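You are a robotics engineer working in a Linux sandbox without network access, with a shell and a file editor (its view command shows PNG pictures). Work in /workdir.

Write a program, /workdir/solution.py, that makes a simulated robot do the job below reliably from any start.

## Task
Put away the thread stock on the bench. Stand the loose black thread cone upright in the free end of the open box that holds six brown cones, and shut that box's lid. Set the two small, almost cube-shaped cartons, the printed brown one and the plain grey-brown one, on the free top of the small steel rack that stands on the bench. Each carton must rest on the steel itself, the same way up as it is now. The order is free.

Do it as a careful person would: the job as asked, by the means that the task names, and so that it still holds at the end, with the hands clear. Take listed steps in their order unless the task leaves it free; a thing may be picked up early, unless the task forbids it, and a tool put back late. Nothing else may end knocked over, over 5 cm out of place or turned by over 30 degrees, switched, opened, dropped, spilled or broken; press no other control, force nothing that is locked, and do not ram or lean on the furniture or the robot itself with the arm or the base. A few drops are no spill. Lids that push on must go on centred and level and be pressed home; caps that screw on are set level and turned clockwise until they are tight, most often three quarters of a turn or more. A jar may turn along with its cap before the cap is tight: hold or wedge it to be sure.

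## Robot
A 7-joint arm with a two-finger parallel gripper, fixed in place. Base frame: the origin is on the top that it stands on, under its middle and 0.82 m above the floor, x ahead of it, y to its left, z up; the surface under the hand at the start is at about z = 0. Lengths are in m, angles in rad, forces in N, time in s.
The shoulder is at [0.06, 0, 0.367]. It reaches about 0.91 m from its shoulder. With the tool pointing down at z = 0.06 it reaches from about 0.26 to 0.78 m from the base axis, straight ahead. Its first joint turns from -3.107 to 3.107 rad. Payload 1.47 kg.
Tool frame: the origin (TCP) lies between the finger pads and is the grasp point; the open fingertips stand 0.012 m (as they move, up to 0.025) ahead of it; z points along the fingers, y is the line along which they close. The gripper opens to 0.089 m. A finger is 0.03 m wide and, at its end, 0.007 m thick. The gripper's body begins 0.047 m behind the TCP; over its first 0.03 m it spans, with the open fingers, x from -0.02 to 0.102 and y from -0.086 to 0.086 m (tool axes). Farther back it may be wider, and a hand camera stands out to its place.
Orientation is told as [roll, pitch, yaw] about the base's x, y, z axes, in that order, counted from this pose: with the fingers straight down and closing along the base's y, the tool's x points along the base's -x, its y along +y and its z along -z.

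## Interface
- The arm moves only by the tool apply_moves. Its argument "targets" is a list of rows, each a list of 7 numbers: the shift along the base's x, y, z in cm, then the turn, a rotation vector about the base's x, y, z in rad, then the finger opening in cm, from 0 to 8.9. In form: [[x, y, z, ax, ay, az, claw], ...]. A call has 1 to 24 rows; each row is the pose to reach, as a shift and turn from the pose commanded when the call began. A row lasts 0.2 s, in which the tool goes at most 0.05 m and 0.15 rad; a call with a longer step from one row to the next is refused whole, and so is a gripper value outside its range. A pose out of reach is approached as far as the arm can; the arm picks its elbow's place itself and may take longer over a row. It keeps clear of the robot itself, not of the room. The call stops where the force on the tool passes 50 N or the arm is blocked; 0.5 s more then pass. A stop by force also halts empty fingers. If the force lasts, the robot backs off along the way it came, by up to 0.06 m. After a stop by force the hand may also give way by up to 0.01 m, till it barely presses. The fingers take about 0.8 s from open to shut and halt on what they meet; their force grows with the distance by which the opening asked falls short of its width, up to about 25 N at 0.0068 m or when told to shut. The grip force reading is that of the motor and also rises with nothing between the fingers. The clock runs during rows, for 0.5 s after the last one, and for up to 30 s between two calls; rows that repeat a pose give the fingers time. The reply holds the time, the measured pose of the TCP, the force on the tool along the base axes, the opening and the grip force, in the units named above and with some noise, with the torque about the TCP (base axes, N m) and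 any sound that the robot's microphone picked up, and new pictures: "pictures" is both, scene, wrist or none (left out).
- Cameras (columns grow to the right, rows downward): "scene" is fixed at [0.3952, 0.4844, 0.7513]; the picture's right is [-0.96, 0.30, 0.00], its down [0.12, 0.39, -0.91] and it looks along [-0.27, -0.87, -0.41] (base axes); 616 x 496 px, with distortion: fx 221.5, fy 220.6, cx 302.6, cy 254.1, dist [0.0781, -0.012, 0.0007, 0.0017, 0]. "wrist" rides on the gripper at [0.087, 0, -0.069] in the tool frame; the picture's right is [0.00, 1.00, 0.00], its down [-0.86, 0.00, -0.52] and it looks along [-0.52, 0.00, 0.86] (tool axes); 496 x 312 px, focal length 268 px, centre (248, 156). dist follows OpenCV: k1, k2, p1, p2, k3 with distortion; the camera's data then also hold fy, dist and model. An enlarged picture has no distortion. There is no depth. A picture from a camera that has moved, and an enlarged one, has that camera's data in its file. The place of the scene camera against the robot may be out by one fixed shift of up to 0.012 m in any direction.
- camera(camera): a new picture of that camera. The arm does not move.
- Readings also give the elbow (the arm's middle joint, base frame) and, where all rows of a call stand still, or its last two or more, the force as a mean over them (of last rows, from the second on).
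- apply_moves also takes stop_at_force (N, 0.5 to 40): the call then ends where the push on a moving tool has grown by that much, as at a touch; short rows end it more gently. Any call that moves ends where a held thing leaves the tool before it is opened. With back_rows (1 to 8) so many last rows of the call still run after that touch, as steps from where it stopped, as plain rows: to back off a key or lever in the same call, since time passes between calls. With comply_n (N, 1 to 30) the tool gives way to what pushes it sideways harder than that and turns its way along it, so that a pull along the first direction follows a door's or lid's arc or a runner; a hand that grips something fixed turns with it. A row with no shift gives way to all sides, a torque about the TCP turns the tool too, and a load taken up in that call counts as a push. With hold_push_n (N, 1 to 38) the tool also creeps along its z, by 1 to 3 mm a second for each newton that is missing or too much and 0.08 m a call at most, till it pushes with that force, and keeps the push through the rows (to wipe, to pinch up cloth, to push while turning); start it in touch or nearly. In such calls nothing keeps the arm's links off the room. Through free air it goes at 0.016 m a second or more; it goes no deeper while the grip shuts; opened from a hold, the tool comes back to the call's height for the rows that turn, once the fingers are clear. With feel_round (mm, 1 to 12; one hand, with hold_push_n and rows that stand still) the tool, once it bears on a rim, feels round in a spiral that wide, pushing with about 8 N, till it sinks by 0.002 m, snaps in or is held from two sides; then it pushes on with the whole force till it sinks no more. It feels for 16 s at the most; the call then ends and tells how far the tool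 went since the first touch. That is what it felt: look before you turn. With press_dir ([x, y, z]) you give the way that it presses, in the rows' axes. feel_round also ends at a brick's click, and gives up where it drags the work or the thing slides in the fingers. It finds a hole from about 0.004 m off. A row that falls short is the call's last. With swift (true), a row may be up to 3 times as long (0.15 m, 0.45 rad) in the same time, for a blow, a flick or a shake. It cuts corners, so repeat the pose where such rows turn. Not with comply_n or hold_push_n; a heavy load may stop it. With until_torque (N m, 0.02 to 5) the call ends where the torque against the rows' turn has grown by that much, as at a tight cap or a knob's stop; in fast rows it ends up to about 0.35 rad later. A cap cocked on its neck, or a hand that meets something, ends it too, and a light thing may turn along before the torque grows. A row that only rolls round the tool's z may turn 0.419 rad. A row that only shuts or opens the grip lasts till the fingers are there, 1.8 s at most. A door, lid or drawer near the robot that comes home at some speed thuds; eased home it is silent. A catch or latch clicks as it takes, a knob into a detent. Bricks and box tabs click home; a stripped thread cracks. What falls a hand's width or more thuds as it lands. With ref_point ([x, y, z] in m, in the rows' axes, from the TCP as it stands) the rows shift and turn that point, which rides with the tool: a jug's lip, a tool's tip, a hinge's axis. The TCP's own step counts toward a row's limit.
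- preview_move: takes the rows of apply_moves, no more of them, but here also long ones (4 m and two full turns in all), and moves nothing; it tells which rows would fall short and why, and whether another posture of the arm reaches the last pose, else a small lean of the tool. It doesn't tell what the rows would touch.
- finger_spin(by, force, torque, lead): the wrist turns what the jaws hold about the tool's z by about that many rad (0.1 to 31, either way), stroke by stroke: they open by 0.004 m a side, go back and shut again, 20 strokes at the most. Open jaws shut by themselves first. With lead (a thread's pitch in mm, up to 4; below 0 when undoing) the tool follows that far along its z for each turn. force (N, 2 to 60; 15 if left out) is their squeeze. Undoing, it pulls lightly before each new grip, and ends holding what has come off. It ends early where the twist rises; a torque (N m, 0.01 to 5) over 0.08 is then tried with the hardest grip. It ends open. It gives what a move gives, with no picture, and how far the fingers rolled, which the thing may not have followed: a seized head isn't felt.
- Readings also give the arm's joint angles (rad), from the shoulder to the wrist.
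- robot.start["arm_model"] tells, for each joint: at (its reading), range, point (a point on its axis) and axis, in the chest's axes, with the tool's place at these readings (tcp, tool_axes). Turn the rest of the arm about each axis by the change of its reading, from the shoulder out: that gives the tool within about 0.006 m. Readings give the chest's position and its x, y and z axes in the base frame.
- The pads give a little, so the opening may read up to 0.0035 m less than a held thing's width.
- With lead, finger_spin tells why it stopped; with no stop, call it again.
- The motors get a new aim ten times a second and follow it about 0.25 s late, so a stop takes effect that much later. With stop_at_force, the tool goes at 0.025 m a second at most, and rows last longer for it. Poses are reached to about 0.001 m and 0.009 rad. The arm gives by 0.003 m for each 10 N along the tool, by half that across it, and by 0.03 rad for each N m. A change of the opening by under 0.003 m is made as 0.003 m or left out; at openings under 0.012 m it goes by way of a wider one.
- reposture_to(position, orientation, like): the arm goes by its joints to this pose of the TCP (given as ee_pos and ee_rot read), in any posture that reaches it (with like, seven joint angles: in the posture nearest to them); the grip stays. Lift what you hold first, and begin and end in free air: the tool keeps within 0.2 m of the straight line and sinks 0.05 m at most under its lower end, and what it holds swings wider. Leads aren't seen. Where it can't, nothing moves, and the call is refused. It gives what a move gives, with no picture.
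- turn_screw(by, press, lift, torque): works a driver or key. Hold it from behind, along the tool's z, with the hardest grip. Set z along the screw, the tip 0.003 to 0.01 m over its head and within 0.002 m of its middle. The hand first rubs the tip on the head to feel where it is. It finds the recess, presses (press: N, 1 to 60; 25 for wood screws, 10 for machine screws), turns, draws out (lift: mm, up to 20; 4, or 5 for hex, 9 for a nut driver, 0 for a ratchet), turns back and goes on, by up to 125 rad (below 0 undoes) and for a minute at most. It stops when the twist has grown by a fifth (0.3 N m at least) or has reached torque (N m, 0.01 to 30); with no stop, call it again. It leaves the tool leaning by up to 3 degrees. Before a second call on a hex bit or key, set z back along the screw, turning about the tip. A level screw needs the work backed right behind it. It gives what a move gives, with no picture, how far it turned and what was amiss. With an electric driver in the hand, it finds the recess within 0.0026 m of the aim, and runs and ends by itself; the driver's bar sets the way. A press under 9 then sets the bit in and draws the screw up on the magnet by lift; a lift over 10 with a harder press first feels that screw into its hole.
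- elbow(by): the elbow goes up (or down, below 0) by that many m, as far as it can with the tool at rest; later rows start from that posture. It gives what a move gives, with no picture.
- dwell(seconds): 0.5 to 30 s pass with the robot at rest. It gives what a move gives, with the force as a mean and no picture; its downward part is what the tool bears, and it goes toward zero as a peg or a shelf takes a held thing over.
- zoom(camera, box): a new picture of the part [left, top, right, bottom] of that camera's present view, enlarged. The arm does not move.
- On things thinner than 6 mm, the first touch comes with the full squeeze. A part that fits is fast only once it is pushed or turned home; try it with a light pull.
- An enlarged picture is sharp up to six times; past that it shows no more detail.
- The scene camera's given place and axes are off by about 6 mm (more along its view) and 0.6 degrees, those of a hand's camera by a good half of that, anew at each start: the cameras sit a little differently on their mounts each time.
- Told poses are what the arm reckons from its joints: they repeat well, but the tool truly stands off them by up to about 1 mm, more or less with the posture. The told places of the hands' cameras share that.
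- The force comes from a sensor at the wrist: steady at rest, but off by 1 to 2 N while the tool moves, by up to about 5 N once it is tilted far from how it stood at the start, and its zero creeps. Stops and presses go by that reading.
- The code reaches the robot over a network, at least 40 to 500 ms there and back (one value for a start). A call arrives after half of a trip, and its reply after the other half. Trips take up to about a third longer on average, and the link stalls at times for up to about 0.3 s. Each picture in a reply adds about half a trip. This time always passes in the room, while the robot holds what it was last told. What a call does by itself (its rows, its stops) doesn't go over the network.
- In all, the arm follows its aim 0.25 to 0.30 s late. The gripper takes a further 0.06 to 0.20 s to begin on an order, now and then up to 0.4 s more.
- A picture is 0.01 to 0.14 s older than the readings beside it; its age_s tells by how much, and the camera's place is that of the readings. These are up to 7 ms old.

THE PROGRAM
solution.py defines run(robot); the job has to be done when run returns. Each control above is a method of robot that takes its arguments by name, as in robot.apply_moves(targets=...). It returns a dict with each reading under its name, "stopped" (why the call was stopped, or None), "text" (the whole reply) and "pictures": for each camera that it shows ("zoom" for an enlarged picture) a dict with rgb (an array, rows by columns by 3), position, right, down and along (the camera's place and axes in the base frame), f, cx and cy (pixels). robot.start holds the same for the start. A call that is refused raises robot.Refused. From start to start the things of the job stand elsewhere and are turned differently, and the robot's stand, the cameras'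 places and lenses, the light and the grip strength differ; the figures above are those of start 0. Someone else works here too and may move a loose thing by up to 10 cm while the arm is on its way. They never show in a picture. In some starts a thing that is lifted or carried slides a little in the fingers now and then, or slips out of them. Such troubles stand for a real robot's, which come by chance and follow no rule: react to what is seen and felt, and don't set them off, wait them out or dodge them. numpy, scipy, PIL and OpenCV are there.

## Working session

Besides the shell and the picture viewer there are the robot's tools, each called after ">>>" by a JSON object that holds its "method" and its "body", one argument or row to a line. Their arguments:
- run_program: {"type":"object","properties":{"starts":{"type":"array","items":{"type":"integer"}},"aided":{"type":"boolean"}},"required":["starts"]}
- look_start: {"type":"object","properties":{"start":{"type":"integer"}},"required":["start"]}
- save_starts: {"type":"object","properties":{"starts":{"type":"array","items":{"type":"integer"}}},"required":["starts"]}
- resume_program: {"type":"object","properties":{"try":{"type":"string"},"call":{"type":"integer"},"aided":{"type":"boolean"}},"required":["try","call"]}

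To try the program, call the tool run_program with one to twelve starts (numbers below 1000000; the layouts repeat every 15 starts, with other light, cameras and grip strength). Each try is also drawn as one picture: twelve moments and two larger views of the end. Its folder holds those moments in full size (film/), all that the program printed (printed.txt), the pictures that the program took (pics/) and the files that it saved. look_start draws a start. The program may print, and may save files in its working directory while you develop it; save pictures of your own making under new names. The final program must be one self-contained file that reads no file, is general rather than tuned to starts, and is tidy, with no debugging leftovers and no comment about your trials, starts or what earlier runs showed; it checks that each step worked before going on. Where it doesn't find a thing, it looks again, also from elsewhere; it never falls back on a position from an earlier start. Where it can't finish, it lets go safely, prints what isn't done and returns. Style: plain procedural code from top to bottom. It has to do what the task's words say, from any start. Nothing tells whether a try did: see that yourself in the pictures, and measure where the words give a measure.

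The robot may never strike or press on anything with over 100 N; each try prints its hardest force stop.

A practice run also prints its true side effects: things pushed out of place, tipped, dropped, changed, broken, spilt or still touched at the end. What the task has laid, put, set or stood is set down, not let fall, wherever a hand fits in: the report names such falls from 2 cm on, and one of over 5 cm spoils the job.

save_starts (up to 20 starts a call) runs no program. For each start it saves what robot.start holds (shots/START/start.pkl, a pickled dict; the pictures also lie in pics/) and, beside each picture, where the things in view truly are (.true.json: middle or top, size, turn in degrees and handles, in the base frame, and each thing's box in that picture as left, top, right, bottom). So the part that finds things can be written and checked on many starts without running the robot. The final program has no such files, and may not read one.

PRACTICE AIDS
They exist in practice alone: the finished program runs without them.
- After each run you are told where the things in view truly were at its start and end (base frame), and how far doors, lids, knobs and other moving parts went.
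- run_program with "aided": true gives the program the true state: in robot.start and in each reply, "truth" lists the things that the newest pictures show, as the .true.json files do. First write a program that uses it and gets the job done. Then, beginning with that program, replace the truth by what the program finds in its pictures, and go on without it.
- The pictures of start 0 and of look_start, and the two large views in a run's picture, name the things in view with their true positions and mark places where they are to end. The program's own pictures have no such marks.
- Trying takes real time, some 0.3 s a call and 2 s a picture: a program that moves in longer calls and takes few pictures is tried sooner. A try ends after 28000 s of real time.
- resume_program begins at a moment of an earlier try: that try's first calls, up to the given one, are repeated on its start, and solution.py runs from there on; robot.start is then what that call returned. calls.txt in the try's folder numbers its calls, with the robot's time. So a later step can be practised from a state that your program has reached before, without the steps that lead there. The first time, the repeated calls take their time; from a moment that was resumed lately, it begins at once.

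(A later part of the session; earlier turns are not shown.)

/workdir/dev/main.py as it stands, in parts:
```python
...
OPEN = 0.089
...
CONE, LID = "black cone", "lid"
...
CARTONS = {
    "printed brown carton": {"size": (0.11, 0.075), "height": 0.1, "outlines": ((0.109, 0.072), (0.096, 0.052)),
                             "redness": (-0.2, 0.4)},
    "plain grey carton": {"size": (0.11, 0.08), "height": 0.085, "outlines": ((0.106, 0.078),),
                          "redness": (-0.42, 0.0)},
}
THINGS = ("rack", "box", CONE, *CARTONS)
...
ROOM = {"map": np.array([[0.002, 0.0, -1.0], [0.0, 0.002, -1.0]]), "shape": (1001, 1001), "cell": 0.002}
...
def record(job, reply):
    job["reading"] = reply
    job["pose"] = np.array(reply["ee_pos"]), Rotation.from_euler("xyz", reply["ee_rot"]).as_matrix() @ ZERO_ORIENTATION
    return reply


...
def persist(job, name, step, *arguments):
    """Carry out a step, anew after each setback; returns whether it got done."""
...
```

```bash
cd /workdir; cat dev/topple.py | head -40; cat > dev/nook.py <<'EOF'

def _run(robot):
    scene = dict.fromkeys(THINGS) | {"other cones": [], "bare spots": [], "clutter": np.zeros(ROOM["shape"], np.float32)}
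    job = {"robot": robot, "scene": scene, "opening": OPEN, "mount": np.zeros(6), "held": None,
           "surveys": 0, "last seen": {}, "way back": [], "grasp tried": [], "failed poses": []}
    record(job, robot.start)
    print(persist(job, "plain grey carton", shelve_carton, "plain grey carton"))
EOF
cat dev/main.py dev/tail.py dev/nook.py > solution.py; grep -n "^  \[15[0-9]\]" runs/026_start43/log.txt | cut -c1-120
```

```text
# ---- dev test: lay the cone over first
_stow = stow_cone
def stow_cone(job):
    if "toppled" not in job:
        job["toppled"] = True
        locate(job, ("box", CONE))
        scene = job["scene"]
        seed = int(abs(job["robot"].start["pictures"]["wrist"]["rgb"].astype(int).sum())) % 1000
        rng = np.random.default_rng(seed)
        top = scene[CONE]["top"]
        fields = obstacles(scene, CONE)
        for _ in range(200):
            way = level(heading_of(scene["box"]["front"]) + rng.uniform(-1.9, 1.9))
            axes = hand_axes(bearing(top), -0.3 if apart(top, SHOULDER) > 0.65 else 0.0)
            a, b = (backed((at_height(top, 0.07) + way * d, axes), 0.025) for d in (-0.04, 0.035))
            if min(clearance(fields, hand_points(0.0), p) for p in (a, b)) >= 0.004 and clearance(fields, np.zeros((1, 3)), (at_height(top, 0.04) + way * 0.08, axes)) > 0.02:
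                break
        print("TOPPLE", way)
        set_opening(job, 0.0)
        travel(job, shifted(a, UP * 0.1))
        move(job, [a], 0.05)
        move(job, [b], 0.05)
        move(job, [shifted(b, UP * 0.1)], 0.08)
        job["robot"].dwell(seconds=3)
        raise Setback("toppled for the test")
    _stow(job)
_persist = persist
def persist(job, name, *a):
    return _persist(job, name, *a) if name == CONE else False
232:  [150] t=420.4 pos=[0.2501, -0.3337, 0.4221] rot=[0.222, 0.422, 0.482] F=[0.7, -0.4, -0.6] w=0.0 g=22.1 J=[-0.881, 
233:  [151] t=421.5 pos=[0.2499, -0.3336, 0.4221] rot=[0.22, 0.422, 0.483] F=[0.6, -0.5, -0.6] w=0.0 g=22.2 J=[-0.881, -
235:  [152] t=424.1 pos=[0.1617, -0.3703, 0.4229] rot=[0.211, 0.435, 0.229] F=[0.7, -0.6, -0.4] w=0.0 g=22.0 J=[-0.986, 
236:  [153] t=425.2 pos=[0.1623, -0.3703, 0.423] rot=[0.211, 0.436, 0.23] F=[0.7, -0.5, -0.2] w=0.0 g=22.5 J=[-0.986, -0
238:  [154] t=427.8 pos=[0.0664, -0.3834, 0.4227] rot=[0.223, 0.429, -0.018] F=[0.1, -0.9, -0.4] w=0.0 g=22.1 J=[-1.098,
239:  [155] t=429.0 pos=[0.0663, -0.3835, 0.4226] rot=[0.221, 0.431, -0.016] F=[0.2, -0.4, -0.7] w=0.0 g=22.3 J=[-1.309,
240:  [156] t=430.2 pos=[0.0664, -0.3834, 0.4226] rot=[0.223, 0.431, -0.016] F=[0.2, -0.6, -0.6] w=0.0 g=22.0 J=[-1.306,
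243:  [157] t=438.3 pos=[0.0664, -0.3834, 0.4225] rot=[0.223, 0.431, -0.016] F=[0.2, -0.5, -0.4] w=0.0888 g=0.1 J=[-1.30
245:  [158] t=443.1 pos=[0.0378, -0.2609, 0.4104] rot=[-0.019, -0.235, 1.574] F=[-0.3, -0.6, -0.2] w=0.0888 g=0.0 J=[-1.
246:  [159] t=445.0 pos=[0.0379, -0.2607, 0.4104] rot=[-0.019, -0.235, 1.574] F=[-0.4, -0.2, -0.2] w=0.0888 g=0.0 J=[-1.
```

>>> {"method": "resume_program", "body": {
  "try": "026_start43",
  "call": 157,
  "aided": true
}}

```text
start 43: the program ran to its end; ended at 1287 s after 377 calls; force stops 0; side effects: none; picture: runs/028_start43/film.png
truly, at the start (base frame, m): thread cone middle [0.6, -0.12, 0.042], turned 90.0 degrees; rack box 4 top [0.53, -0.27, 0.003], turned 90.0 degrees; lid middle [0.53, -0.337, 0.154], turned to 105.0 degrees (shut 0.0, open 130.0); Sitarvik thread box middle [0.198, -0.224, 0.05], turned 6.0 degrees; bench rack shelf top [0.162, -0.49, 0.27], turned 90.0 degrees; grey thread box middle [0.09, -0.22, 0.043], turned 90.0 degrees; thread cone middle [0.53, -0.295, 0.048], turned -122.0 degrees; thread cone middle [0.53, -0.247, 0.048], turned -85.0 degrees
truly, at the end (base frame, m): lid middle [0.53, -0.265, 0.096], turned to -0.0 degrees (shut 0.0, open 130.0); Sitarvik thread box middle [0.173, -0.53, 0.32], turned 90.0 degrees; bench rack shelf top [0.162, -0.49, 0.27], turned 90.0 degrees; grey thread box middle [0.037, -0.262, 0.043], turned 90.0 degrees; lid middle [0.004, -0.49, 0.366], turned to -0.0 degrees (shut 0.0, open 130.0); Sitarvik box of orange thread middle [0.009, -0.49, 0.318], turned -180.0 degrees; lid middle [-0.215, -0.49, 0.366], turned to -0.0 degrees (shut 0.0, open 130.0); Sitarvik box of blue thread middle [-0.21, -0.49, 0.318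], turned -180.0 degrees
truly, parts that move: lid turns from 0 (shut) to 130 (open) degrees: 105 at the start, -0 to 105 on the way, -0 at the end; lid turns from 0 (shut) to 130 (open) degrees: 105 at the start, -0 to 105 on the way, -0 at the end; lid turns from 0 (shut) to 130 (open) degrees: -0 at the start, -0 to -0 on the way, -0 at the end; lid turns from 0 (shut) to 130 (open) degrees: -0 at the start, -0 to -0 on the way, -0 at the end; sample drawer slides from 0 (shut) to 320 (open) mm: 0 at the start, 0 to 0 on the way, 0 at the end; lid turns from 0 (shut) to 130 (open) degrees: -0 at the start, -0 to -0 on the way, -0 at the end; lid turns from 0 (shut) to 130 (open) degrees: -0 at the start, -0 to -0 on the way, -0 at the end; stationery drawer slides from 0 (shut) to 320 (open) mm: 0 at the start, 0 to 0 on the way, 0 at the end
plain grey carton: the rack was not found
plain grey carton: the rack was not found
plain grey carton: the rack was not found
plain grey carton: the rack was not found
plain grey carton: the rack was not found
plain grey carton: the rack was not found
plain grey carton: the rack was not found
plain grey carton: the rack was not found
False
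```

```bash
cd /workdir; grep "find_things" runs/026_start43/log.txt | sed -n 2p | cut -c1-1500; echo; grep "find_things" runs/028_start43/log.txt | sed -n 2p | cut -c1-900;  grep "surface_height" runs/028_start43/log.txt | head
```

```text
> find_things (13.8s) (26, array([ 0.001 , -0.0028, -0.0091, -0.0076, -0.001 , -0.0019]), {'rack': {'score': 0.6696409583091736, 'top': array([ 0.1642, -0.4916,  0.27  ]), 'angle': np.float64(-1.5707963267948966), 'front': array([-0.,  1., -0.]), 'open_way': array([ 1.,  0., -0.])}, 'box': {'score': 0.8146018981933594, 'top': array([ 0.5302, -0.2697,  0.097 ]), 'angle': np.float64(-0.0002574427245386167), 'free_way': array([-1.    ,  0.0003, -0.    ]), 'free_span': (np.float64(0.022013815794064976), 0.126), 'front': array([ 0.0003,  1.    , -0.    ]), 'lid': np.float64(1.8500490071139892)}, 'black cone': {'top': array([ 0.5997, -0.1196,  0.083 ]), 'score': np.float32(1.1006061)}, 'printed brown carton': {'score': 1.3381920754909515, 'top': array([ 0.1971, -0.2238,  0.096 ]), 'angle': np.float64(-1.4660765716752366)}, 'plain grey carton': {'score': 1.2698902785778046, 'top': array([ 0.0907, -0.2196,  0.081 ]), 'angle': np.float64(-1.5707963267948966)}, 'other cones': [array([ 0.7107, -0.1601,  0.107 ]), array([ 0.7212, -0.2396,  0.107 ])]})

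> find_things (8.7s) (14, array([ 0.0014, -0.003 , -0.0092, -0.0071, -0.0004, -0.0012]), {'rack': None, 'box': None, 'black cone': None, 'printed brown carton': {'score': 0.8858947157859802, 'top': array([ 0.4376, -0.2706,  0.096 ]), 'angle': np.float64(-1.579522973054868)}, 'plain grey carton': {'score': 1.2288459241390228, 'top': array([ 0.0361, -0.2616,  0.081 ]), 'angle': np.float64(-1.562069680534925)}, 'other cones': []})
> surface_height (0.0s) (np.float64(0.27100000000000013), np.float32(0.7908479))
> surface_height (0.0s) (np.float64(0.27100000000000013), np.float32(0.7908479))
> surface_height (0.1s) (np.float64(0.27100000000000013), np.float32(0.7236338))
> surface_height (0.1s) (np.float64(0.27100000000000013), np.float32(0.7236338))
> surface_height (0.1s) (np.float64(0.27100000000000013), np.float32(0.7223004))
> surface_height (0.1s) (np.float64(0.27100000000000013), np.float32(0.7223004))
> surface_height (0.1s) (np.float64(0.27100000000000013), np.float32(0.7173018))
> surface_height (0.1s) (np.float64(0.27100000000000013), np.float32(0.7173018))
```

```bash
cd /workdir; python3 - <<'EOF'
s=open('dev/nook.py').read()
s=s.replace('''    record(job, robot.start)
''','''    record(job, robot.start)
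    A=np.array
    scene["rack"]={'top': A([ 0.1642, -0.4916,  0.27  ]), 'angle': -1.5707963, 'front': A([0.,  1., 0.]), 'open_way': A([ 1.,  0., 0.])}
    scene["box"]={'top': A([ 0.5302, -0.2697,  0.097 ]), 'angle': 0.0, 'free_way': A([-1., 0, 0]), 'free_span': (0.022, 0.126), 'front': A([0, 1., 0]), 'lid': 0.0}
    scene["printed brown carton"]={'top':A([0.173,-0.53,0.366]),'angle':0.0}
    scene[CONE]={'top':A([0.457,-0.27,0.086])}
''')
open('dev/nook.py','w').write(s)
EOF
cat dev/main.py dev/tail.py dev/nook.py > solution.py
```

```text
(no output)
```

>>> {"method": "resume_program", "body": {
  "try": "026_start43",
  "call": 157,
  "aided": true
}}

```text
start 43: the program ran to its end; ended at 798 s after 131 calls; force stops 0; side effects: none; picture: runs/029_start43/film.png
truly, at the start (base frame, m): thread cone middle [0.6, -0.12, 0.042], turned 90.0 degrees; rack box 4 top [0.53, -0.27, 0.003], turned 90.0 degrees; lid middle [0.53, -0.337, 0.154], turned to 105.0 degrees (shut 0.0, open 130.0); Sitarvik thread box middle [0.198, -0.224, 0.05], turned 6.0 degrees; bench rack shelf top [0.162, -0.49, 0.27], turned 90.0 degrees; grey thread box middle [0.09, -0.22, 0.043], turned 90.0 degrees; thread cone middle [0.53, -0.295, 0.048], turned -122.0 degrees; thread cone middle [0.53, -0.247, 0.048], turned -85.0 degrees
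truly, at the end (base frame, m): lid middle [0.53, -0.265, 0.096], turned to -0.0 degrees (shut 0.0, open 130.0); Sitarvik thread box middle [0.173, -0.53, 0.32], turned 90.0 degrees; bench rack shelf top [0.162, -0.49, 0.27], turned 90.0 degrees; grey thread box middle [0.171, -0.408, 0.313], turned 180.0 degrees; lid middle [0.004, -0.49, 0.366], turned to -0.0 degrees (shut 0.0, open 130.0); thread cone middle [-0.014, -0.39, 0.318], turned -143.0 degrees; Sitarvik box of orange thread middle [0.009, -0.49, 0.318], turned -180.0 degrees; lid middle [-0.215, -0.49, 0.366], turned to -0.0 degrees (shut 0.0, open 130.0); Sitarvik box of blue thread middle [-0.21, -0.49, 0.318], turned -180.0 degrees
truly, parts that move: lid turns from 0 (shut) to 130 (open) degrees: 105 at the start, -0 to 105 on the way, -0 at the end; lid turns from 0 (shut) to 130 (open) degrees: -0 at the start, -0 to -0 on the way, -0 at the end; lid turns from 0 (shut) to 130 (open) degrees: -0 at the start, -0 to -0 on the way, -0 at the end; lid turns from 0 (shut) to 130 (open) degrees: -0 at the start, -0 to -0 on the way, -0 at the end; lid turns from 0 (shut) to 130 (open) degrees: -0 at the start, -0 to -0 on the way, -0 at the end; lid turns from 0 (shut) to 130 (open) degrees: -0 at the start, -0 to -0 on the way, -0 at the end; stationery drawer slides from 0 (shut) to 320 (open) mm: 0 at the start, 0 to 0 on the way, 0 at the end; lid turns from 0 (shut) to 130 (open) degrees: -0 at the start, -0 to -0 on the way, -0 at the end
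plain grey carton: stopped in row 16: the force on the tool changed by as much as was asked; the commanded pose now lies on the row's line, as far along as the tool got
True
```

```bash
cd /workdir; grep -n "plan_carton" runs/029_start43/log.txt | cut -c1-260; n=$(grep -n "plan_carton_drag" runs/029_start43/log.txt | head -1 | cut -d: -f1); sed -n "$n,+34p" runs/029_start43/log.txt | cut -c1-250; grep "BUMPED\|TRUTH grey" runs/029_start43/log.txt
```

```text
59:> plan_carton (3.4s) ('plain grey carton', np.float64(-0.0611), '[ 0.0364 -0.2616  0.06  ] head=-89 lean=-0.00 J=[-0.    0.02 -0.1 ]', array([0., 0., 0.]), array([0., 0., 0.]))
60:> plan_carton_drag (4.5s) ('plain grey carton', np.float64(-0.0068), '[ 0.0358 -0.2296  0.073 ] head=-91 lean=0.15 J=[-0.63  0.36  0.55]', array([-0.15,  0.2 , -0.97]), array([0.  , 0.04, 0.  ]), array([0.0866, 0.05  , 0.    ]))
108:> plan_carton (3.3s) ('plain grey carton', np.float64(-0.0611), '[ 0.0362 -0.2613  0.06  ] head=-90 lean=-0.00 J=[-0.02  0.02 -0.08]', array([0., 0., 0.]), array([0., 0., 0.]))
109:> plan_carton_drag (4.1s) ('plain grey carton', np.float64(-0.0074), '[ 0.0362 -0.2453  0.073 ] head=88 lean=-0.15 J=[-0.58  0.38 -2.62]', array([ 0.15, -0.2 , -0.97]), array([0., 0., 0.]), array([0.0866, 0.05  , 0.    ]))
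157:> plan_carton (1.1s) ('plain grey carton', np.float64(0.011), '[ 0.1219 -0.2113  0.06  ] head=-91 lean=-0.00 J=[-0.   -0.05  0.31]', array([0., 0., 0.]), array([0., 0., 0.]))
> plan_carton_drag (4.5s) ('plain grey carton', np.float64(-0.0068), '[ 0.0358 -0.2296  0.073 ] head=-91 lean=0.15 J=[-0.63  0.36  0.55]', array([-0.15,  0.2 , -0.97]), array([0.  , 0.04, 0.  ]), array([0.0866, 0.05  , 0.    ]))
  [40] t=541.1 pos=[-0.0814, -0.2424, 0.55] rot=[-0.002, 0.403, 2.61] F=[-0.2, 0.3, 0.2] w=0.0888 g=0.0 J=[-2.142, -0.543, -0.197, 1.925, 0.302, 1.826, -1.709]  
> route (0.5s) (np.float64(0.55), [0.03, 0.02, 0.004])
  [41] t=543.5 pos=[-0.048, -0.2437, 0.5152] rot=[-0.155, 0.25, 2.384] F=[-0.2, 0.4, 0.2] w=0.0888 g=0.1 J=[-2.194, -0.574, -0.033, 2.023, 0.251, 1.817, -1.436]  
  [42] t=545.7 pos=[-0.0064, -0.2393, 0.4701] rot=[-0.201, -0.023, 2.129] F=[-0.2, -0.1, 0.2] w=0.0888 g=0.0 J=[-2.243, -0.627, 0.19, 2.147, 0.19, 1.799, -1.058]  
  [43] t=548.4 pos=[0.0661, -0.2115, 0.3789] rot=[0.217, -0.33, 1.536] F=[0.0, -0.9, -0.1] w=0.0888 g=0.0 J=[-2.318, -0.85, 0.674, 2.41, 0.188, 1.724, -0.325]  
  [44] t=550.2 pos=[0.0659, -0.2116, 0.3785] rot=[0.213, -0.33, 1.536] F=[0.1, -0.4, -0.2] w=0.0888 g=0.0 J=[-1.662, -0.632, 0.216, 2.417, -0.052, 1.691, 0.066]  
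  [45] t=551.7 pos=[0.0658, -0.2114, 0.3784] rot=[0.213, -0.328, 1.536] F=[0.2, -0.6, -0.2] w=0.0888 g=0.0 J=[-1.34, -0.614, -0.03, 2.416, -0.147, 1.709, 0.216]  
  [46] t=557.1 pos=[0.0656, -0.2116, 0.2773] rot=[0.209, -0.218, 1.548] F=[0.2, -0.6, -0.2] w=0.0888 g=0.1 J=[-1.435, -0.668, 0.054, 2.74, -0.133, 1.325, 0.223]  
  [47] t=560.6 pos=[0.0656, -0.2116, 0.2182] rot=[0.202, -0.15, 1.557] F=[0.4, -0.2, -0.3] w=0.0888 g=0.1 J=[-1.466, -0.637, 0.091, 2.908, -0.134, 1.058, 0.248]  
  [48] t=561.8 pos=[0.0657, -0.2118, 0.2184] rot=[0.202, -0.15, 1.557] F=[0.5, -0.3, -0.4] w=0.0888 g=0.1 J=[-1.466, -0.639, 0.091, 2.908, -0.133, 1.058, 0.248]  
> confirm_outline (0.6s) ({'score': 0.5782532691955566, 'top': array([ 0.0379, -0.2627,  0.081 ]), 'angle': np.float64(-1.58352986419518)}, array([ 0.0015, -0.001 ,  0.    ]))
  [49] t=567.0 pos=[0.0529, -0.2018, 0.1454] rot=[0.195, -0.145, 1.531] F=[0.2, -0.3, -0.6] w=0.0888 g=0.1 J=[-1.531, -0.426, 0.077, 3.033, -0.215, 0.717, 0.309]  
  [50] t=568.2 pos=[0.0529, -0.2018, 0.1455] rot=[0.195, -0.145, 1.531] F=[0.3, -0.2, -0.5] w=0.0888 g=0.1 J=[-1.529, -0.428, 0.077, 3.033, -0.215, 0.717, 0.309]  
> confirm_outline (0.6s) ({'score': 0.5794925093650818, 'top': array([ 0.0364, -0.2632,  0.081 ]), 'angle': np.float64(-1.5439035240356336)}, array([-0.0015, -0.0005,  0.    ]))
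  [51] t=572.0 pos=[0.0496, -0.2415, 0.1408] rot=[0.206, -0.143, 1.564] F=[0.5, -0.4, -0.7] w=0.0888 g=0.1 J=[-1.566, -0.244, 0.077, 2.909, -0.288, 0.656, 0.316]  
  [52] t=573.1 pos=[0.0496, -0.2414, 0.1409] rot=[0.206, -0.143, 1.564] F=[0.5, -0.5, -0.6] w=0.0888 g=0.0 J=[-1.566, -0.244, 0.079, 2.911, -0.288, 0.656, 0.316]  
> confirm_outline (0.6s) ({'score': 0.7684812545776367, 'top': array([ 0.0374, -0.2632,  0.081 ]), 'angle': np.float64(-1.5915436464758037)}, array([ 0.001, -0.   ,  0.   ]))
  [53] t=578.6 pos=[0.0387, -0.2318, 0.0736] rot=[0.201, -0.146, 1.524] F=[2.3, -0.4, 0.2] w=0.0885 g=0.0 J=[-1.649, 0.072, 0.028, 2.906, -0.593, 0.368, 0.56]  stopped in row 16: the force on the tool changed by as much as was asked; the commanded po
plain grey carton: stopped in row 16: the force on the tool changed by as much as was asked; the commanded pose now lies on the row's line, as far along as the tool got
  [54] t=583.9 pos=[0.0521, -0.2059, 0.1447] rot=[0.197, -0.148, 1.541] F=[0.4, -0.6, -0.3] w=0.0888 g=0.2 J=[-1.508, -0.4, 0.044, 3.018, -0.244, 0.71, 0.316]  
  [55] t=588.3 pos=[0.0658, -0.2124, 0.2191] rot=[0.203, -0.154, 1.555] F=[0.4, -0.4, -0.4] w=0.0888 g=0.1 J=[-1.445, -0.632, 0.068, 2.902, -0.148, 1.063, 0.26]  
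  [56] t=590.9 pos=[0.0657, -0.2122, 0.2187] rot=[0.203, -0.154, 1.555] F=[0.6, -0.5, -0.5] w=0.0 g=23.1 J=[-1.447, -0.63, 0.068, 2.902, -0.148, 1.061, 0.26]  
> route (0.5s) (np.float64(0.421), [0.004, 0.02, 0.03])
  [57] t=596.7 pos=[0.0653, -0.2117, 0.3201] rot=[0.206, -0.262, 1.545] F=[0.2, -0.5, -0.7] w=0.0 g=22.5 J=[-1.428, -0.661, 0.04, 2.611, -0.127, 1.489, 0.199]  
  [58] t=600.2 pos=[0.0663, -0.2125, 0.3786] rot=[0.217, -0.327, 1.532] F=[0.2, -0.4, -0.4] w=0.0 g=23.3 J=[-1.442, -0.613, 0.052, 2.414, -0.119, 1.698, 0.175]  
  [59] t=605.1 pos=[-0.016, -0.2884, 0.4207] rot=[0.063, 0.433, -0.401] F=[0.8, -0.2, -0.5] w=0.0 g=22.2 J=[-1.965, -0.492, 0.34, 2.232, -0.234, 1.571, 1.902]  
  [60] t=606.8 pos=[-0.0161, -0.2884, 0.4204] rot=[0.066, 0.435, -0.398] F=[0.6, -0.5, -0.2] w=0.0 g=22.7 J=[-1.503, -0.452, -0.021, 2.22, -0.368, 1.632, 2.059]  
  [61] t=607.9 pos=[-0.016, -0.2883, 0.4209] rot=[0.065, 0.435, -0.398] F=[0.3, -0.7, -0.4] w=0.0 g=22.8 J=[-1.504, -0.454, -0.017, 2.218, -0.367, 1.632, 2.058]  
> route (0.3s) (np.float64(0.421), [0.03, 0.03, 0.03])
  [62] t=610.4 pos=[0.0831, -0.2989, 0.4199] rot=[0.043, 0.442, -0.07] F=[0.8, -0.4, -0.4] w=0.0 g=23.0 J=[-1.342, -0.466, 0.124, 2.234, -0.33, 1.592, 2.012]  
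  [63] t=611.5 pos=[0.0827, -0.2991, 0.4203] rot=[0.044, 0.44, -0.072] F=[0.8, -0.4, -0.3] w=0.0 g=22.8 J=[-1.344, -0.466, 0.122, 2.234, -0.328, 1.592, 2.012]  
> route (0.3s) (np.float64(0.421), [0.03, 0.03, 0.03])
  [64] t=614.0 pos=[0.1784, -0.2732, 0.4209] rot=[0.061, 0.44, 0.269] F=[1.0, -0.5, -0.3] w=0.0 g=23.0 J=[-1.182, -0.476, 0.255, 2.231, -0.276, 1.587, 1.946]  
  [65] t=615.6 pos=[0.1781, -0.2732, 0.4208] rot=[0.063, 0.438, 0.267] F=[0.9, -0.2, -0.5] w=0.0 g=23.1 J=[-0.859, -0.456, 0.0, 2.222, -0.365, 1.63, 2.056]  
      TRUTH grey thread box ([0.037, -0.262, 0.043], 90.0, 0, None)
      TRUTH grey thread box ([0.121, -0.212, 0.043], 89.0, 1, None)
      TRUTH grey thread box ([0.122, -0.212, 0.045], 89.0, 1, None)
      TRUTH grey thread box ([0.122, -0.211, 0.043], 89.0, 0, None)
      TRUTH grey thread box ([0.121, -0.211, 0.162], 89.0, 0, None)
      TRUTH grey thread box ([0.281, -0.212, 0.182], 89.0, 0, None)
      TRUTH grey thread box ([0.281, -0.211, 0.382], 89.0, 0, None)
      TRUTH grey thread box ([0.17, -0.408, 0.382], -180.0, 0, None)
      TRUTH grey thread box ([0.17, -0.408, 0.377], 180.0, 0, None)
      TRUTH grey thread box ([0.17, -0.408, 0.316], 180.0, 0, None)
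      TRUTH grey thread box ([0.171, -0.408, 0.313], 180.0, 0, None)
```

```bash
cd /workdir; grep "find_things" runs/026_start72/log.txt | sed -n 2p | cut -c1-1300; echo; grep -v "^  \[\|route\|confirm_" runs/026_start72/log.txt | sed -n '12,70p' | cut -c1-170; grep "^  \[\(99\|10[0-6]\)\]" runs/026_start72/log.txt | cut -c1-140
```

```text
> find_things (12.2s) (20, array([-0.0025,  0.0017,  0.008 , -0.0038, -0.0027,  0.0065]), {'rack': {'score': 0.6667271256446838, 'top': array([ 0.0652, -0.4914,  0.27  ]), 'angle': np.float64(-1.5707963267948966), 'front': array([-0.,  1., -0.]), 'open_way': array([ 1.,  0., -0.])}, 'box': {'score': 0.7638351321220398, 'top': array([ 0.4307, -0.2701,  0.097 ]), 'angle': np.float64(0.006145483078355742), 'free_way': array([-1.    , -0.0061, -0.    ]), 'free_span': (np.float64(0.02162814487349119), 0.126), 'front': array([-0.0061,  1.    ,  0.    ]), 'lid': np.float64(1.8500490071139892)}, 'black cone': {'top': array([ 0.5007, -0.1209,  0.083 ]), 'score': np.float32(1.004319)}, 'printed brown carton': {'score': 1.2769228518009186, 'top': array([ 0.1603, -0.2199,  0.096 ]), 'angle': np.float64(0.008726646259973868)}, 'plain grey carton': {'score': 1.3005370199680328, 'top': array([ 0.0059, -0.2051,  0.081 ]), 'angle': np.float64(-0.8377580409572771)}, 'other cones': [array([ 0.6117, -0.1599,  0.107 ]), array([ 0.6207, -0.2394,  0.107 ])]})

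      TRUTH thread cone ([0.356, -0.274, 0.202], -150.0, 1, None)
      TRUTH thread cone ([0.356, -0.273, 0.202], -150.0, 0, None)
      TRUTH thread cone ([0.355, -0.273, 0.194], -150.0, 0, None)
      TRUTH thread cone ([0.357, -0.272, 0.179], -149.0, 0, None)
      TRUTH thread cone ([0.357, -0.272, 0.117], -149.0, 0, None)
      TRUTH thread cone ([0.357, -0.272, 0.053], -149.0, 0, None)
      TRUTH thread cone ([0.356, -0.272, 0.045], -149.0, 0, None)
> set_down (0.0s) [ 0.3579 -0.2695  0.071 ] head=60 lean=-0.00 J=[-0.01  0.29 -1.78]
> plan_lid_sweep (0.8s) ('[ 0.4326 -0.4137  0.1794] head=90 lean=0.00 J=[-0.    0.81 -2.41]', array([ 0.4315, -0.237 ,  0.15  ]))
      TRUTH lid ([0.43, -0.323, 0.098], None, None, 16.2)
      TRUTH lid ([0.43, -0.323, 0.098], None, None, 14.8)
> surface_height (0.0s) (np.float64(0.09600000000000002), np.float32(0.77352566))
> plan_carton (1.2s) ('printed brown carton', np.float64(0.0142), '[ 0.1603 -0.2199  0.075 ] head=1 lean=-0.00 J=[ 0.    0.07 -1.15]', array([-0.,  0., -0.]), array([-0.,
> plan_carton (1.3s) ('plain grey carton', np.float64(0.0098), '[ 0.0059 -0.2051  0.06  ] head=-48 lean=0.10 J=[-0.9   0.12 -0.26]', array([-0.,  0., -0.]), array([-0.,  
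> plan_carton (1.2s) ('printed brown carton', np.float64(0.0142), '[ 0.1603 -0.2199  0.075 ] head=1 lean=-0.00 J=[ 0.    0.07 -1.15]', array([-0.,  0., -0.]), array([-0.,
      TRUTH Sitarvik thread box ([0.16, -0.221, 0.17], 90.0, 0, None)
      TRUTH Sitarvik thread box ([0.157, -0.214, 0.391], 89.0, 18, None)
      TRUTH Sitarvik thread box ([0.073, -0.53, 0.39], 89.0, 0, None)
      TRUTH Sitarvik thread box ([0.074, -0.53, 0.32], 92.0, 0, None)
> set_down SETBACK the printed brown carton is not between the fingers
printed brown carton: the printed brown carton is not between the fingers
> find_things (1.4s) (6, array([-0.0025,  0.0017,  0.008 , -0.0038, -0.0027,  0.0065]), {'printed brown carton': {'score': 1.2065832018852234, 'top': array([ 0.0745, -0.5
> plan_carton (1.1s) ('printed brown carton', np.float64(0.0138), '[ 0.0745 -0.5309  0.345 ] head=2 lean=-0.00 J=[ 0.    1.2  -1.57]', array([-0.,  0., -0.]), array([-0.,
      TRUTH Sitarvik thread box ([0.074, -0.523, 0.32], 94.0, 0, None)
printed brown carton: the printed brown carton is not between the fingers
> find_things (1.0s) (6, array([-0.0025,  0.0017,  0.008 , -0.0038, -0.0027,  0.0065]), {'printed brown carton': {'score': 1.1726431250572205, 'top': array([ 0.0749, -0.5
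> plan_carton (1.0s) ('printed brown carton', np.float64(0.0165), '[ 0.0749 -0.5238  0.345 ] head=-177 lean=-0.00 J=[0.   1.19 1.54]', array([-0.,  0., -0.]), array([-0.,
      TRUTH Sitarvik thread box ([0.074, -0.523, 0.44], 94.0, 0, None)
printed brown carton: there is no clear way
      TRUTH Sitarvik thread box ([0.074, -0.523, 0.539], 94.0, 0, None)
      TRUTH Sitarvik thread box ([0.074, -0.523, 0.439], 94.0, 0, None)
      TRUTH Sitarvik thread box ([0.074, -0.523, 0.377], 94.0, 0, None)
      TRUTH Sitarvik thread box ([0.074, -0.523, 0.32], 94.0, 0, None)
> find_things (0.9s) (6, array([-0.0025,  0.0017,  0.008 , -0.0038, -0.0027,  0.0065]), {'printed brown carton': {'score': 1.1463908702135086, 'top': array([ 0.0748, -0.5
> plan_carton (1.1s) ('printed brown carton', np.float64(0.0165), '[ 0.0748 -0.5237  0.345 ] head=-176 lean=-0.00 J=[-0.    1.19  1.54]', array([-0.,  0., -0.]), array([-
      TRUTH Sitarvik thread box ([0.074, -0.522, 0.439], 94.0, 0, None)
printed brown carton: there is no clear way
      TRUTH Sitarvik thread box ([0.074, -0.522, 0.538], 94.0, 0, None)
      TRUTH Sitarvik thread box ([0.074, -0.522, 0.44], 94.0, 0, None)
      TRUTH Sitarvik thread box ([0.074, -0.522, 0.378], 94.0, 0, None)
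      TRUTH Sitarvik thread box ([0.074, -0.523, 0.32], 94.0, 0, None)
> find_things (1.5s) (6, array([-0.0025,  0.0017,  0.008 , -0.0038, -0.0027,  0.0065]), {'printed brown carton': {'score': 1.2476761639118195, 'top': array([ 0.0745, -0.5
> plan_carton (1.0s) ('printed brown carton', np.float64(0.0165), '[ 0.0745 -0.5237  0.345 ] head=-176 lean=-0.00 J=[-0.    1.19  1.54]', array([-0.,  0., -0.]), array([-
      TRUTH Sitarvik thread box ([0.074, -0.522, 0.439], 94.0, 0, None)
printed brown carton: there is no clear way
      TRUTH Sitarvik thread box ([0.074, -0.522, 0.32], 94.0, 0, None)
printed brown carton: the printed brown carton is not between the fingers
> find_things (1.4s) (6, array([-0.0025,  0.0017,  0.008 , -0.0038, -0.0027,  0.0065]), {'printed brown carton': {'score': 1.140909418463707, 'top': array([ 0.0744, -0.52
> plan_carton (1.0s) ('printed brown carton', np.float64(0.0165), '[ 0.0744 -0.5231  0.345 ] head=-176 lean=-0.00 J=[0.   1.19 1.52]', array([-0.,  0., -0.]), array([-0.,
      TRUTH Sitarvik thread box ([0.074, -0.523, 0.439], 94.0, 0, None)
printed brown carton: there is no clear way
      TRUTH Sitarvik thread box ([0.074, -0.522, 0.537], 94.0, 0, None)
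      TRUTH Sitarvik thread box ([0.075, -0.523, 0.539], 94.0, 0, None)
      TRUTH Sitarvik thread box ([0.086, -0.569, 0.308], -86.0, 90, None)
printed brown carton: the printed brown carton is not between the fingers
> plan_carton (1.1s) ('plain grey carton', np.float64(0.0098), '[ 0.0059 -0.2051  0.06  ] head=-48 lean=0.10 J=[-0.9   0.12 -0.26]', array([-0.,  0., -0.]), array([-0.,  
      TRUTH grey thread box ([0.005, -0.206, 0.163], 133.0, 0, None)
      TRUTH grey thread box ([0.005, -0.203, 0.264], 133.0, 6, None)
      TRUTH grey thread box ([0.007, -0.2, 0.365], 134.0, 13, None)
  [99] t=249.0 pos=[0.1606, -0.2206, 0.4151] rot=[-0.286, -0.12, -3.108] F=[-0.2, 0.2, -2.6] w=0.0744 g=11.4 J=[-0.92, -0.546, -0.169, 2.251
  [100] t=252.8 pos=[0.0734, -0.5299, 0.4149] rot=[-0.005, 0.002, -3.138] F=[0.0, 0.3, -2.2] w=0.0744 g=11.8 J=[-1.08, 0.206, -0.531, 1.564,
  [101] t=254.2 pos=[0.0729, -0.5297, 0.4148] rot=[-0.005, 0.0, -3.138] F=[-0.4, 0.3, -2.5] w=0.0744 g=11.4 J=[-1.518, 0.182, -0.031, 1.566,
  [102] t=257.4 pos=[0.0736, -0.5303, 0.3883] rot=[-0.002, 0.0, -3.138] F=[0.4, 0.3, 1.3] w=0.0705 g=1.2 J=[-1.51, 0.18, -0.04, 1.646, 0.007
  [103] t=262.6 pos=[0.0731, -0.5296, 0.4854] rot=[-0.003, 0.0, -3.138] F=[0.1, 0.2, -0.1] w=0.0705 g=0.1 J=[-1.497, 0.222, -0.058, 1.309, 0
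  [104] t=263.4 pos=[0.0742, -0.531, 0.4889] rot=[-0.002, 0.0, -3.138] F=[-0.1, 0.2, -0.2] w=0.0705 g=0.2 J=[-1.497, 0.23, -0.058, 1.288, 0.
  [105] t=265.7 pos=[0.0741, -0.5309, 0.4884] rot=[-0.003, 0.0, -3.138] F=[-0.1, 0.1, 0.0] w=0.0 g=22.5 J=[-1.497, 0.23, -0.058, 1.29, 0.014
  [106] t=271.1 pos=[0.0269, -0.4392, 0.5445] rot=[0.155, 0.321, 0.707] F=[0.0, 0.2, -0.1] w=0.0 g=22.4 J=[-1.335, -0.141, -0.101, 1.621, -0
```

```bash
cd /workdir; cat > dev/rackslip.py <<'EOF'

def _run(robot):
    scene = dict.fromkeys(THINGS) | {"other cones": [], "bare spots": [], "clutter": np.zeros(ROOM["shape"], np.float32)}
    job = {"robot": robot, "scene": scene, "opening": 0.0705, "mount": np.zeros(6), "held": None,
           "surveys": 0, "last seen": {}, "way back": [], "grasp tried": [], "failed poses": []}
    record(job, robot.start)
    A=np.array
    scene["rack"]={'top': A([ 0.0652, -0.4914,  0.27  ]), 'angle': -1.5707963, 'front': A([0.,  1., 0.]), 'open_way': A([ 1.,  0., 0.])}
    scene["box"]={'top': A([ 0.4307, -0.2697,  0.097 ]), 'angle': 0.0, 'free_way': A([-1., 0, 0]), 'free_span': (0.022, 0.126), 'front': A([0, 1., 0]), 'lid': 0.0}
    scene[CONE]={'top':A([0.357,-0.27,0.086])}
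    for name in CARTONS:
        print(persist(job, name, shelve_carton, name))
EOF
cat dev/main.py dev/tail.py dev/rackslip.py > solution.py
```

```text
(no output)
```

>>> {"method": "resume_program", "body": {
  "try": "026_start72",
  "call": 104,
  "aided": true
}}

```text
start 72: the program ran to its end; ended at 1395 s after 526 calls; force stops 3, the hardest at 50 N; side effects: heap box u2 was dropped, not set down; grey thread box was let fall 25 cm into its place; picture: runs/030_start72/film.png
truly, at the start (base frame, m): thread cone middle [0.5, -0.12, 0.042], turned 90.0 degrees; rack box 4 top [0.43, -0.27, 0.003], turned 90.0 degrees; lid middle [0.43, -0.337, 0.154], turned to 105.0 degrees (shut 0.0, open 130.0); Sitarvik thread box middle [0.16, -0.22, 0.05], turned 90.0 degrees; bench rack shelf top [0.062, -0.49, 0.27], turned 90.0 degrees; grey thread box middle [0.004, -0.205, 0.043], turned 133.0 degrees; lid middle [-0.096, -0.49, 0.366], turned to -0.0 degrees (shut 0.0, open 130.0); Sitarvik box of orange thread middle [-0.091, -0.49, 0.318], turned -180.0 degrees; lid middle [-0.315, -0.49, 0.366], turned to -0.0 degrees (shut 0.0, open 130.0); Sitarvik box of blue thread middle [-0.31, -0.49, 0.318], turned -180.0 degrees
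truly, at the end (base frame, m): lid middle [0.43, -0.265, 0.096], turned to -0.0 degrees (shut 0.0, open 130.0); Sitarvik thread box middle [0.073, -0.535, 0.32], turned 91.0 degrees; bench rack shelf top [0.062, -0.49, 0.27], turned 90.0 degrees; grey thread box middle [0.006, -0.247, 0.043], turned 149.0 degrees; Sitarvik box of orange thread middle [-0.091, -0.49, 0.318], turned -180.0 degrees; lid middle [-0.096, -0.49, 0.366], turned to -0.0 degrees (shut 0.0, open 130.0); thread cone middle [-0.151, -0.19, 0.057], turned 130.0 degrees; lid middle [-0.25, -0.215, 0.116], turned to -0.0 degrees (shut 0.0, open 130.0); Tajuleem box of red thread middle [-0.25, -0.22, 0.057], turned 93.0 degrees; Sitarvik box of blue thread middle [-0.31, -0.49, 0.318], turned -180.0 degrees; lid middle [-0.315, -0.49, 0.366], turned to -0.0 degrees (shut 0.0, open 130.0); Mirtavel box of maroon thread middle [-0.284, -0.492, 0.147], turned 179.0 degrees
truly, parts that move: lid turns from 0 (shut) to 130 (open) degrees: 105 at the start, -0 to 105 on the way, -0 at the end; lid turns from 0 (shut) to 130 (open) degrees: -0 at the start, -0 to -0 on the way, -0 at the end; lid turns from 0 (shut) to 130 (open) degrees: -0 at the start, -0 to -0 on the way, -0 at the end; lid turns from 0 (shut) to 130 (open) degrees: 105 at the start, -0 to 105 on the way, -0 at the end; sample drawer slides from 0 (shut) to 320 (open) mm: 0 at the start, 0 to 0 on the way, 0 at the end; lid turns from 0 (shut) to 130 (open) degrees: -0 at the start, -0 to -0 on the way, -0 at the end; lid turns from 0 (shut) to 130 (open) degrees: -0 at the start, -0 to -0 on the way, -0 at the end; stationery drawer slides from 0 (shut) to 320 (open) mm: 0 at the start, 0 to 0 on the way, 0 at the end
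is not between the fingers
plain grey carton: stopped in row 3: the force on the tool passed its limit at 50 N (the readings are from after the stop); the commanded pose is now the measured one
plain grey carton: the arm fell short
plain grey carton: stopped in row 3: the force on the tool passed its limit at 50 N (the readings are from after the stop); the commanded pose is now the measured one
plain grey carton: the plain grey carton is not between the fingers
plain grey carton: stopped in row 3: the force on the tool passed its limit at 50 N (the readings are from after the stop); the commanded pose is now the measured one
plain grey carton: stopped in row 7: the arm was blocked (arm near the robot's body); the commanded pose is now the measured one
plain grey carton: stopped in row 1: the arm was blocked (forearm on the robot's body); the commanded pose is now the measured one
False
```

```bash
cd /workdir; grep -n -v "^  \[\|route\|confirm_\|find_things\|surface_h" runs/030_start72/log.txt | cut -c1-200 | head -70
```

```text
2:      TRUTH thread cone ([0.357, -0.272, 0.045], -149.0, 0, None)
3:      TRUTH Sitarvik thread box ([0.074, -0.53, 0.32], 92.0, 0, None)
4:      TRUTH grey thread box ([0.004, -0.205, 0.043], 133.0, 0, None)
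173:printed brown carton: the printed brown carton was not found
390:printed brown carton: the printed brown carton was not found
393:printed brown carton: the printed brown carton was not found
396:printed brown carton: the printed brown carton was not found
400:printed brown carton: the printed brown carton was not found
404:printed brown carton: the printed brown carton was not found
408:printed brown carton: the printed brown carton was not found
412:printed brown carton: the printed brown carton was not found
416:False
417:> plan_carton (1.1s) ('plain grey carton', np.float64(0.0096), '[ 0.0056 -0.2044  0.06  ] head=-48 lean=0.10 J=[-0.91  0.12 -0.26]', array([0., 0., 0.]), array([0., 0., 0.]))
430:      TRUTH grey thread box ([0.01, -0.215, 0.043], 139.0, 0, None)
431:plain grey carton: the plain grey carton is not between the fingers
459:> plan_carton (1.4s) ('plain grey carton', np.float64(0.0108), '[ 0.0111 -0.214   0.06  ] head=-41 lean=0.10 J=[-0.9   0.12 -0.34]', array([0., 0., 0.]), array([0., 0., 0.]))
475:      TRUTH grey thread box ([0.01, -0.215, 0.163], 139.0, 1, None)
476:> leave_nook (0.5s) [ 0.0111 -0.2157  0.1801]
479:      TRUTH grey thread box ([0.01, -0.215, 0.483], 139.0, 0, None)
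481:      TRUTH grey thread box ([0.073, -0.531, 0.482], 180.0, 0, None)
483:      TRUTH grey thread box ([0.071, -0.532, 0.41], -180.0, 0, None)
485:      TRUTH Sitarvik thread box ([0.074, -0.532, 0.319], 92.0, 0, None)
486:plain grey carton: stopped in row 3: the force on the tool passed its limit at 50 N (the readings are from after the stop); the commanded pose is now the measured one
488:      TRUTH grey thread box ([0.07, -0.532, 0.433], -180.0, 0, None)
491:      TRUTH grey thread box ([0.07, -0.532, 0.493], -180.0, 0, None)
493:      TRUTH grey thread box ([0.008, -0.213, 0.475], 138.0, 1, None)
495:      TRUTH grey thread box ([0.009, -0.213, 0.154], 138.0, 0, None)
497:      TRUTH grey thread box ([0.008, -0.214, 0.085], 138.0, 1, None)
499:      TRUTH grey thread box ([0.008, -0.214, 0.044], 139.0, 0, None)
524:> plan_carton (1.3s) ('plain grey carton', np.float64(0.0091), '[ 0.0092 -0.2135  0.06  ] head=138 lean=-0.00 J=[ 0.   -0.05  2.07]', array([0., 0., 0.]), array([0., 0., 0.]))
538:      TRUTH grey thread box ([0.008, -0.215, 0.163], 139.0, 0, None)
539:> leave_nook (0.5s) [ 0.0079 -0.2142  0.1802]
542:      TRUTH grey thread box ([0.008, -0.214, 0.483], 139.0, 0, None)
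544:      TRUTH grey thread box ([0.074, -0.53, 0.482], -180.0, 0, None)
546:      TRUTH grey thread box ([0.073, -0.532, 0.41], -180.0, 0, None)
549:      TRUTH Sitarvik thread box ([0.074, -0.534, 0.319], 91.0, 0, None)
550:plain grey carton: the arm fell short
552:      TRUTH grey thread box ([0.074, -0.53, 0.417], -180.0, 0, None)
554:      TRUTH grey thread box ([0.074, -0.534, 0.439], -180.0, 2, None)
557:      TRUTH grey thread box ([0.074, -0.533, 0.493], -180.0, 2, None)
560:      TRUTH grey thread box ([0.009, -0.215, 0.492], 139.0, 0, None)
562:      TRUTH grey thread box ([0.009, -0.215, 0.173], 139.0, 0, None)
564:      TRUTH grey thread box ([0.009, -0.214, 0.112], 139.0, 0, None)
566:      TRUTH grey thread box ([0.009, -0.214, 0.047], 138.0, 0, None)
568:      TRUTH grey thread box ([0.008, -0.216, 0.043], 139.0, 0, None)
595:> plan_carton (1.3s) ('plain grey carton', np.float64(0.0071), '[ 0.0242 -0.2285  0.06  ] head=-42 lean=-0.00 J=[ 0.   -0.03 -0.99]', array([0., 0., 0.]), array([0., 0., 0.]))
609:      TRUTH grey thread box ([0.008, -0.216, 0.162], 138.0, 0, None)
610:> leave_nook (0.5s) [ 0.0235 -0.2297  0.1797]
613:      TRUTH grey thread box ([0.008, -0.215, 0.482], 138.0, 0, None)
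615:      TRUTH grey thread box ([0.073, -0.531, 0.481], -180.0, 0, None)
617:      TRUTH grey thread box ([0.073, -0.532, 0.41], -180.0, 0, None)
619:plain grey carton: stopped in row 3: the force on the tool passed its limit at 50 N (the readings are from after the stop); the commanded pose is now the measured one
621:      TRUTH grey thread box ([0.072, -0.533, 0.435], 180.0, 1, None)
624:      TRUTH grey thread box ([0.073, -0.532, 0.493], 180.0, 1, None)
626:      TRUTH grey thread box ([0.007, -0.216, 0.492], 138.0, 1, None)
628:      TRUTH grey thread box ([0.008, -0.216, 0.173], 138.0, 1, None)
630:      TRUTH grey thread box ([0.008, -0.216, 0.111], 138.0, 1, None)
632:      TRUTH grey thread box ([0.008, -0.216, 0.048], 138.0, 1, None)
634:      TRUTH grey thread box ([0.007, -0.215, 0.044], 138.0, 1, None)
636:      TRUTH grey thread box ([0.008, -0.215, 0.043], 138.0, 0, None)
660:> plan_carton (2.4s) ('plain grey carton', np.float64(0.0031), '[ 0.0231 -0.2273  0.06  ] head=138 lean=-0.00 J=[ 0.01 -0.03  2.15]', array([0., 0., 0.]), array([0., 0., 0.]))
673:      TRUTH grey thread box ([0.012, -0.221, 0.043], 138.0, 0, None)
674:plain grey carton: the plain grey carton is not between the fingers
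698:> plan_carton (1.3s) ('plain grey carton', np.float64(0.007), '[ 0.0207 -0.2264  0.06  ] head=138 lean=-0.00 J=[-0.01 -0.03  2.15]', array([0., 0., 0.]), array([0., 0., 0.]))
711:      TRUTH grey thread box ([0.012, -0.221, 0.162], 138.0, 0, None)
712:> leave_nook (0.5s) [ 0.019  -0.2269  0.1796]
715:      TRUTH grey thread box ([0.012, -0.221, 0.482], 138.0, 0, None)
717:      TRUTH grey thread box ([0.074, -0.53, 0.479], 180.0, 1, None)
719:      TRUTH grey thread box ([0.073, -0.533, 0.41], 180.0, 0, None)
721:plain grey carton: stopped in row 3: the force on the tool passed its limit at 50 N (the readings are from after the stop); the commanded pose is now the measured one
```

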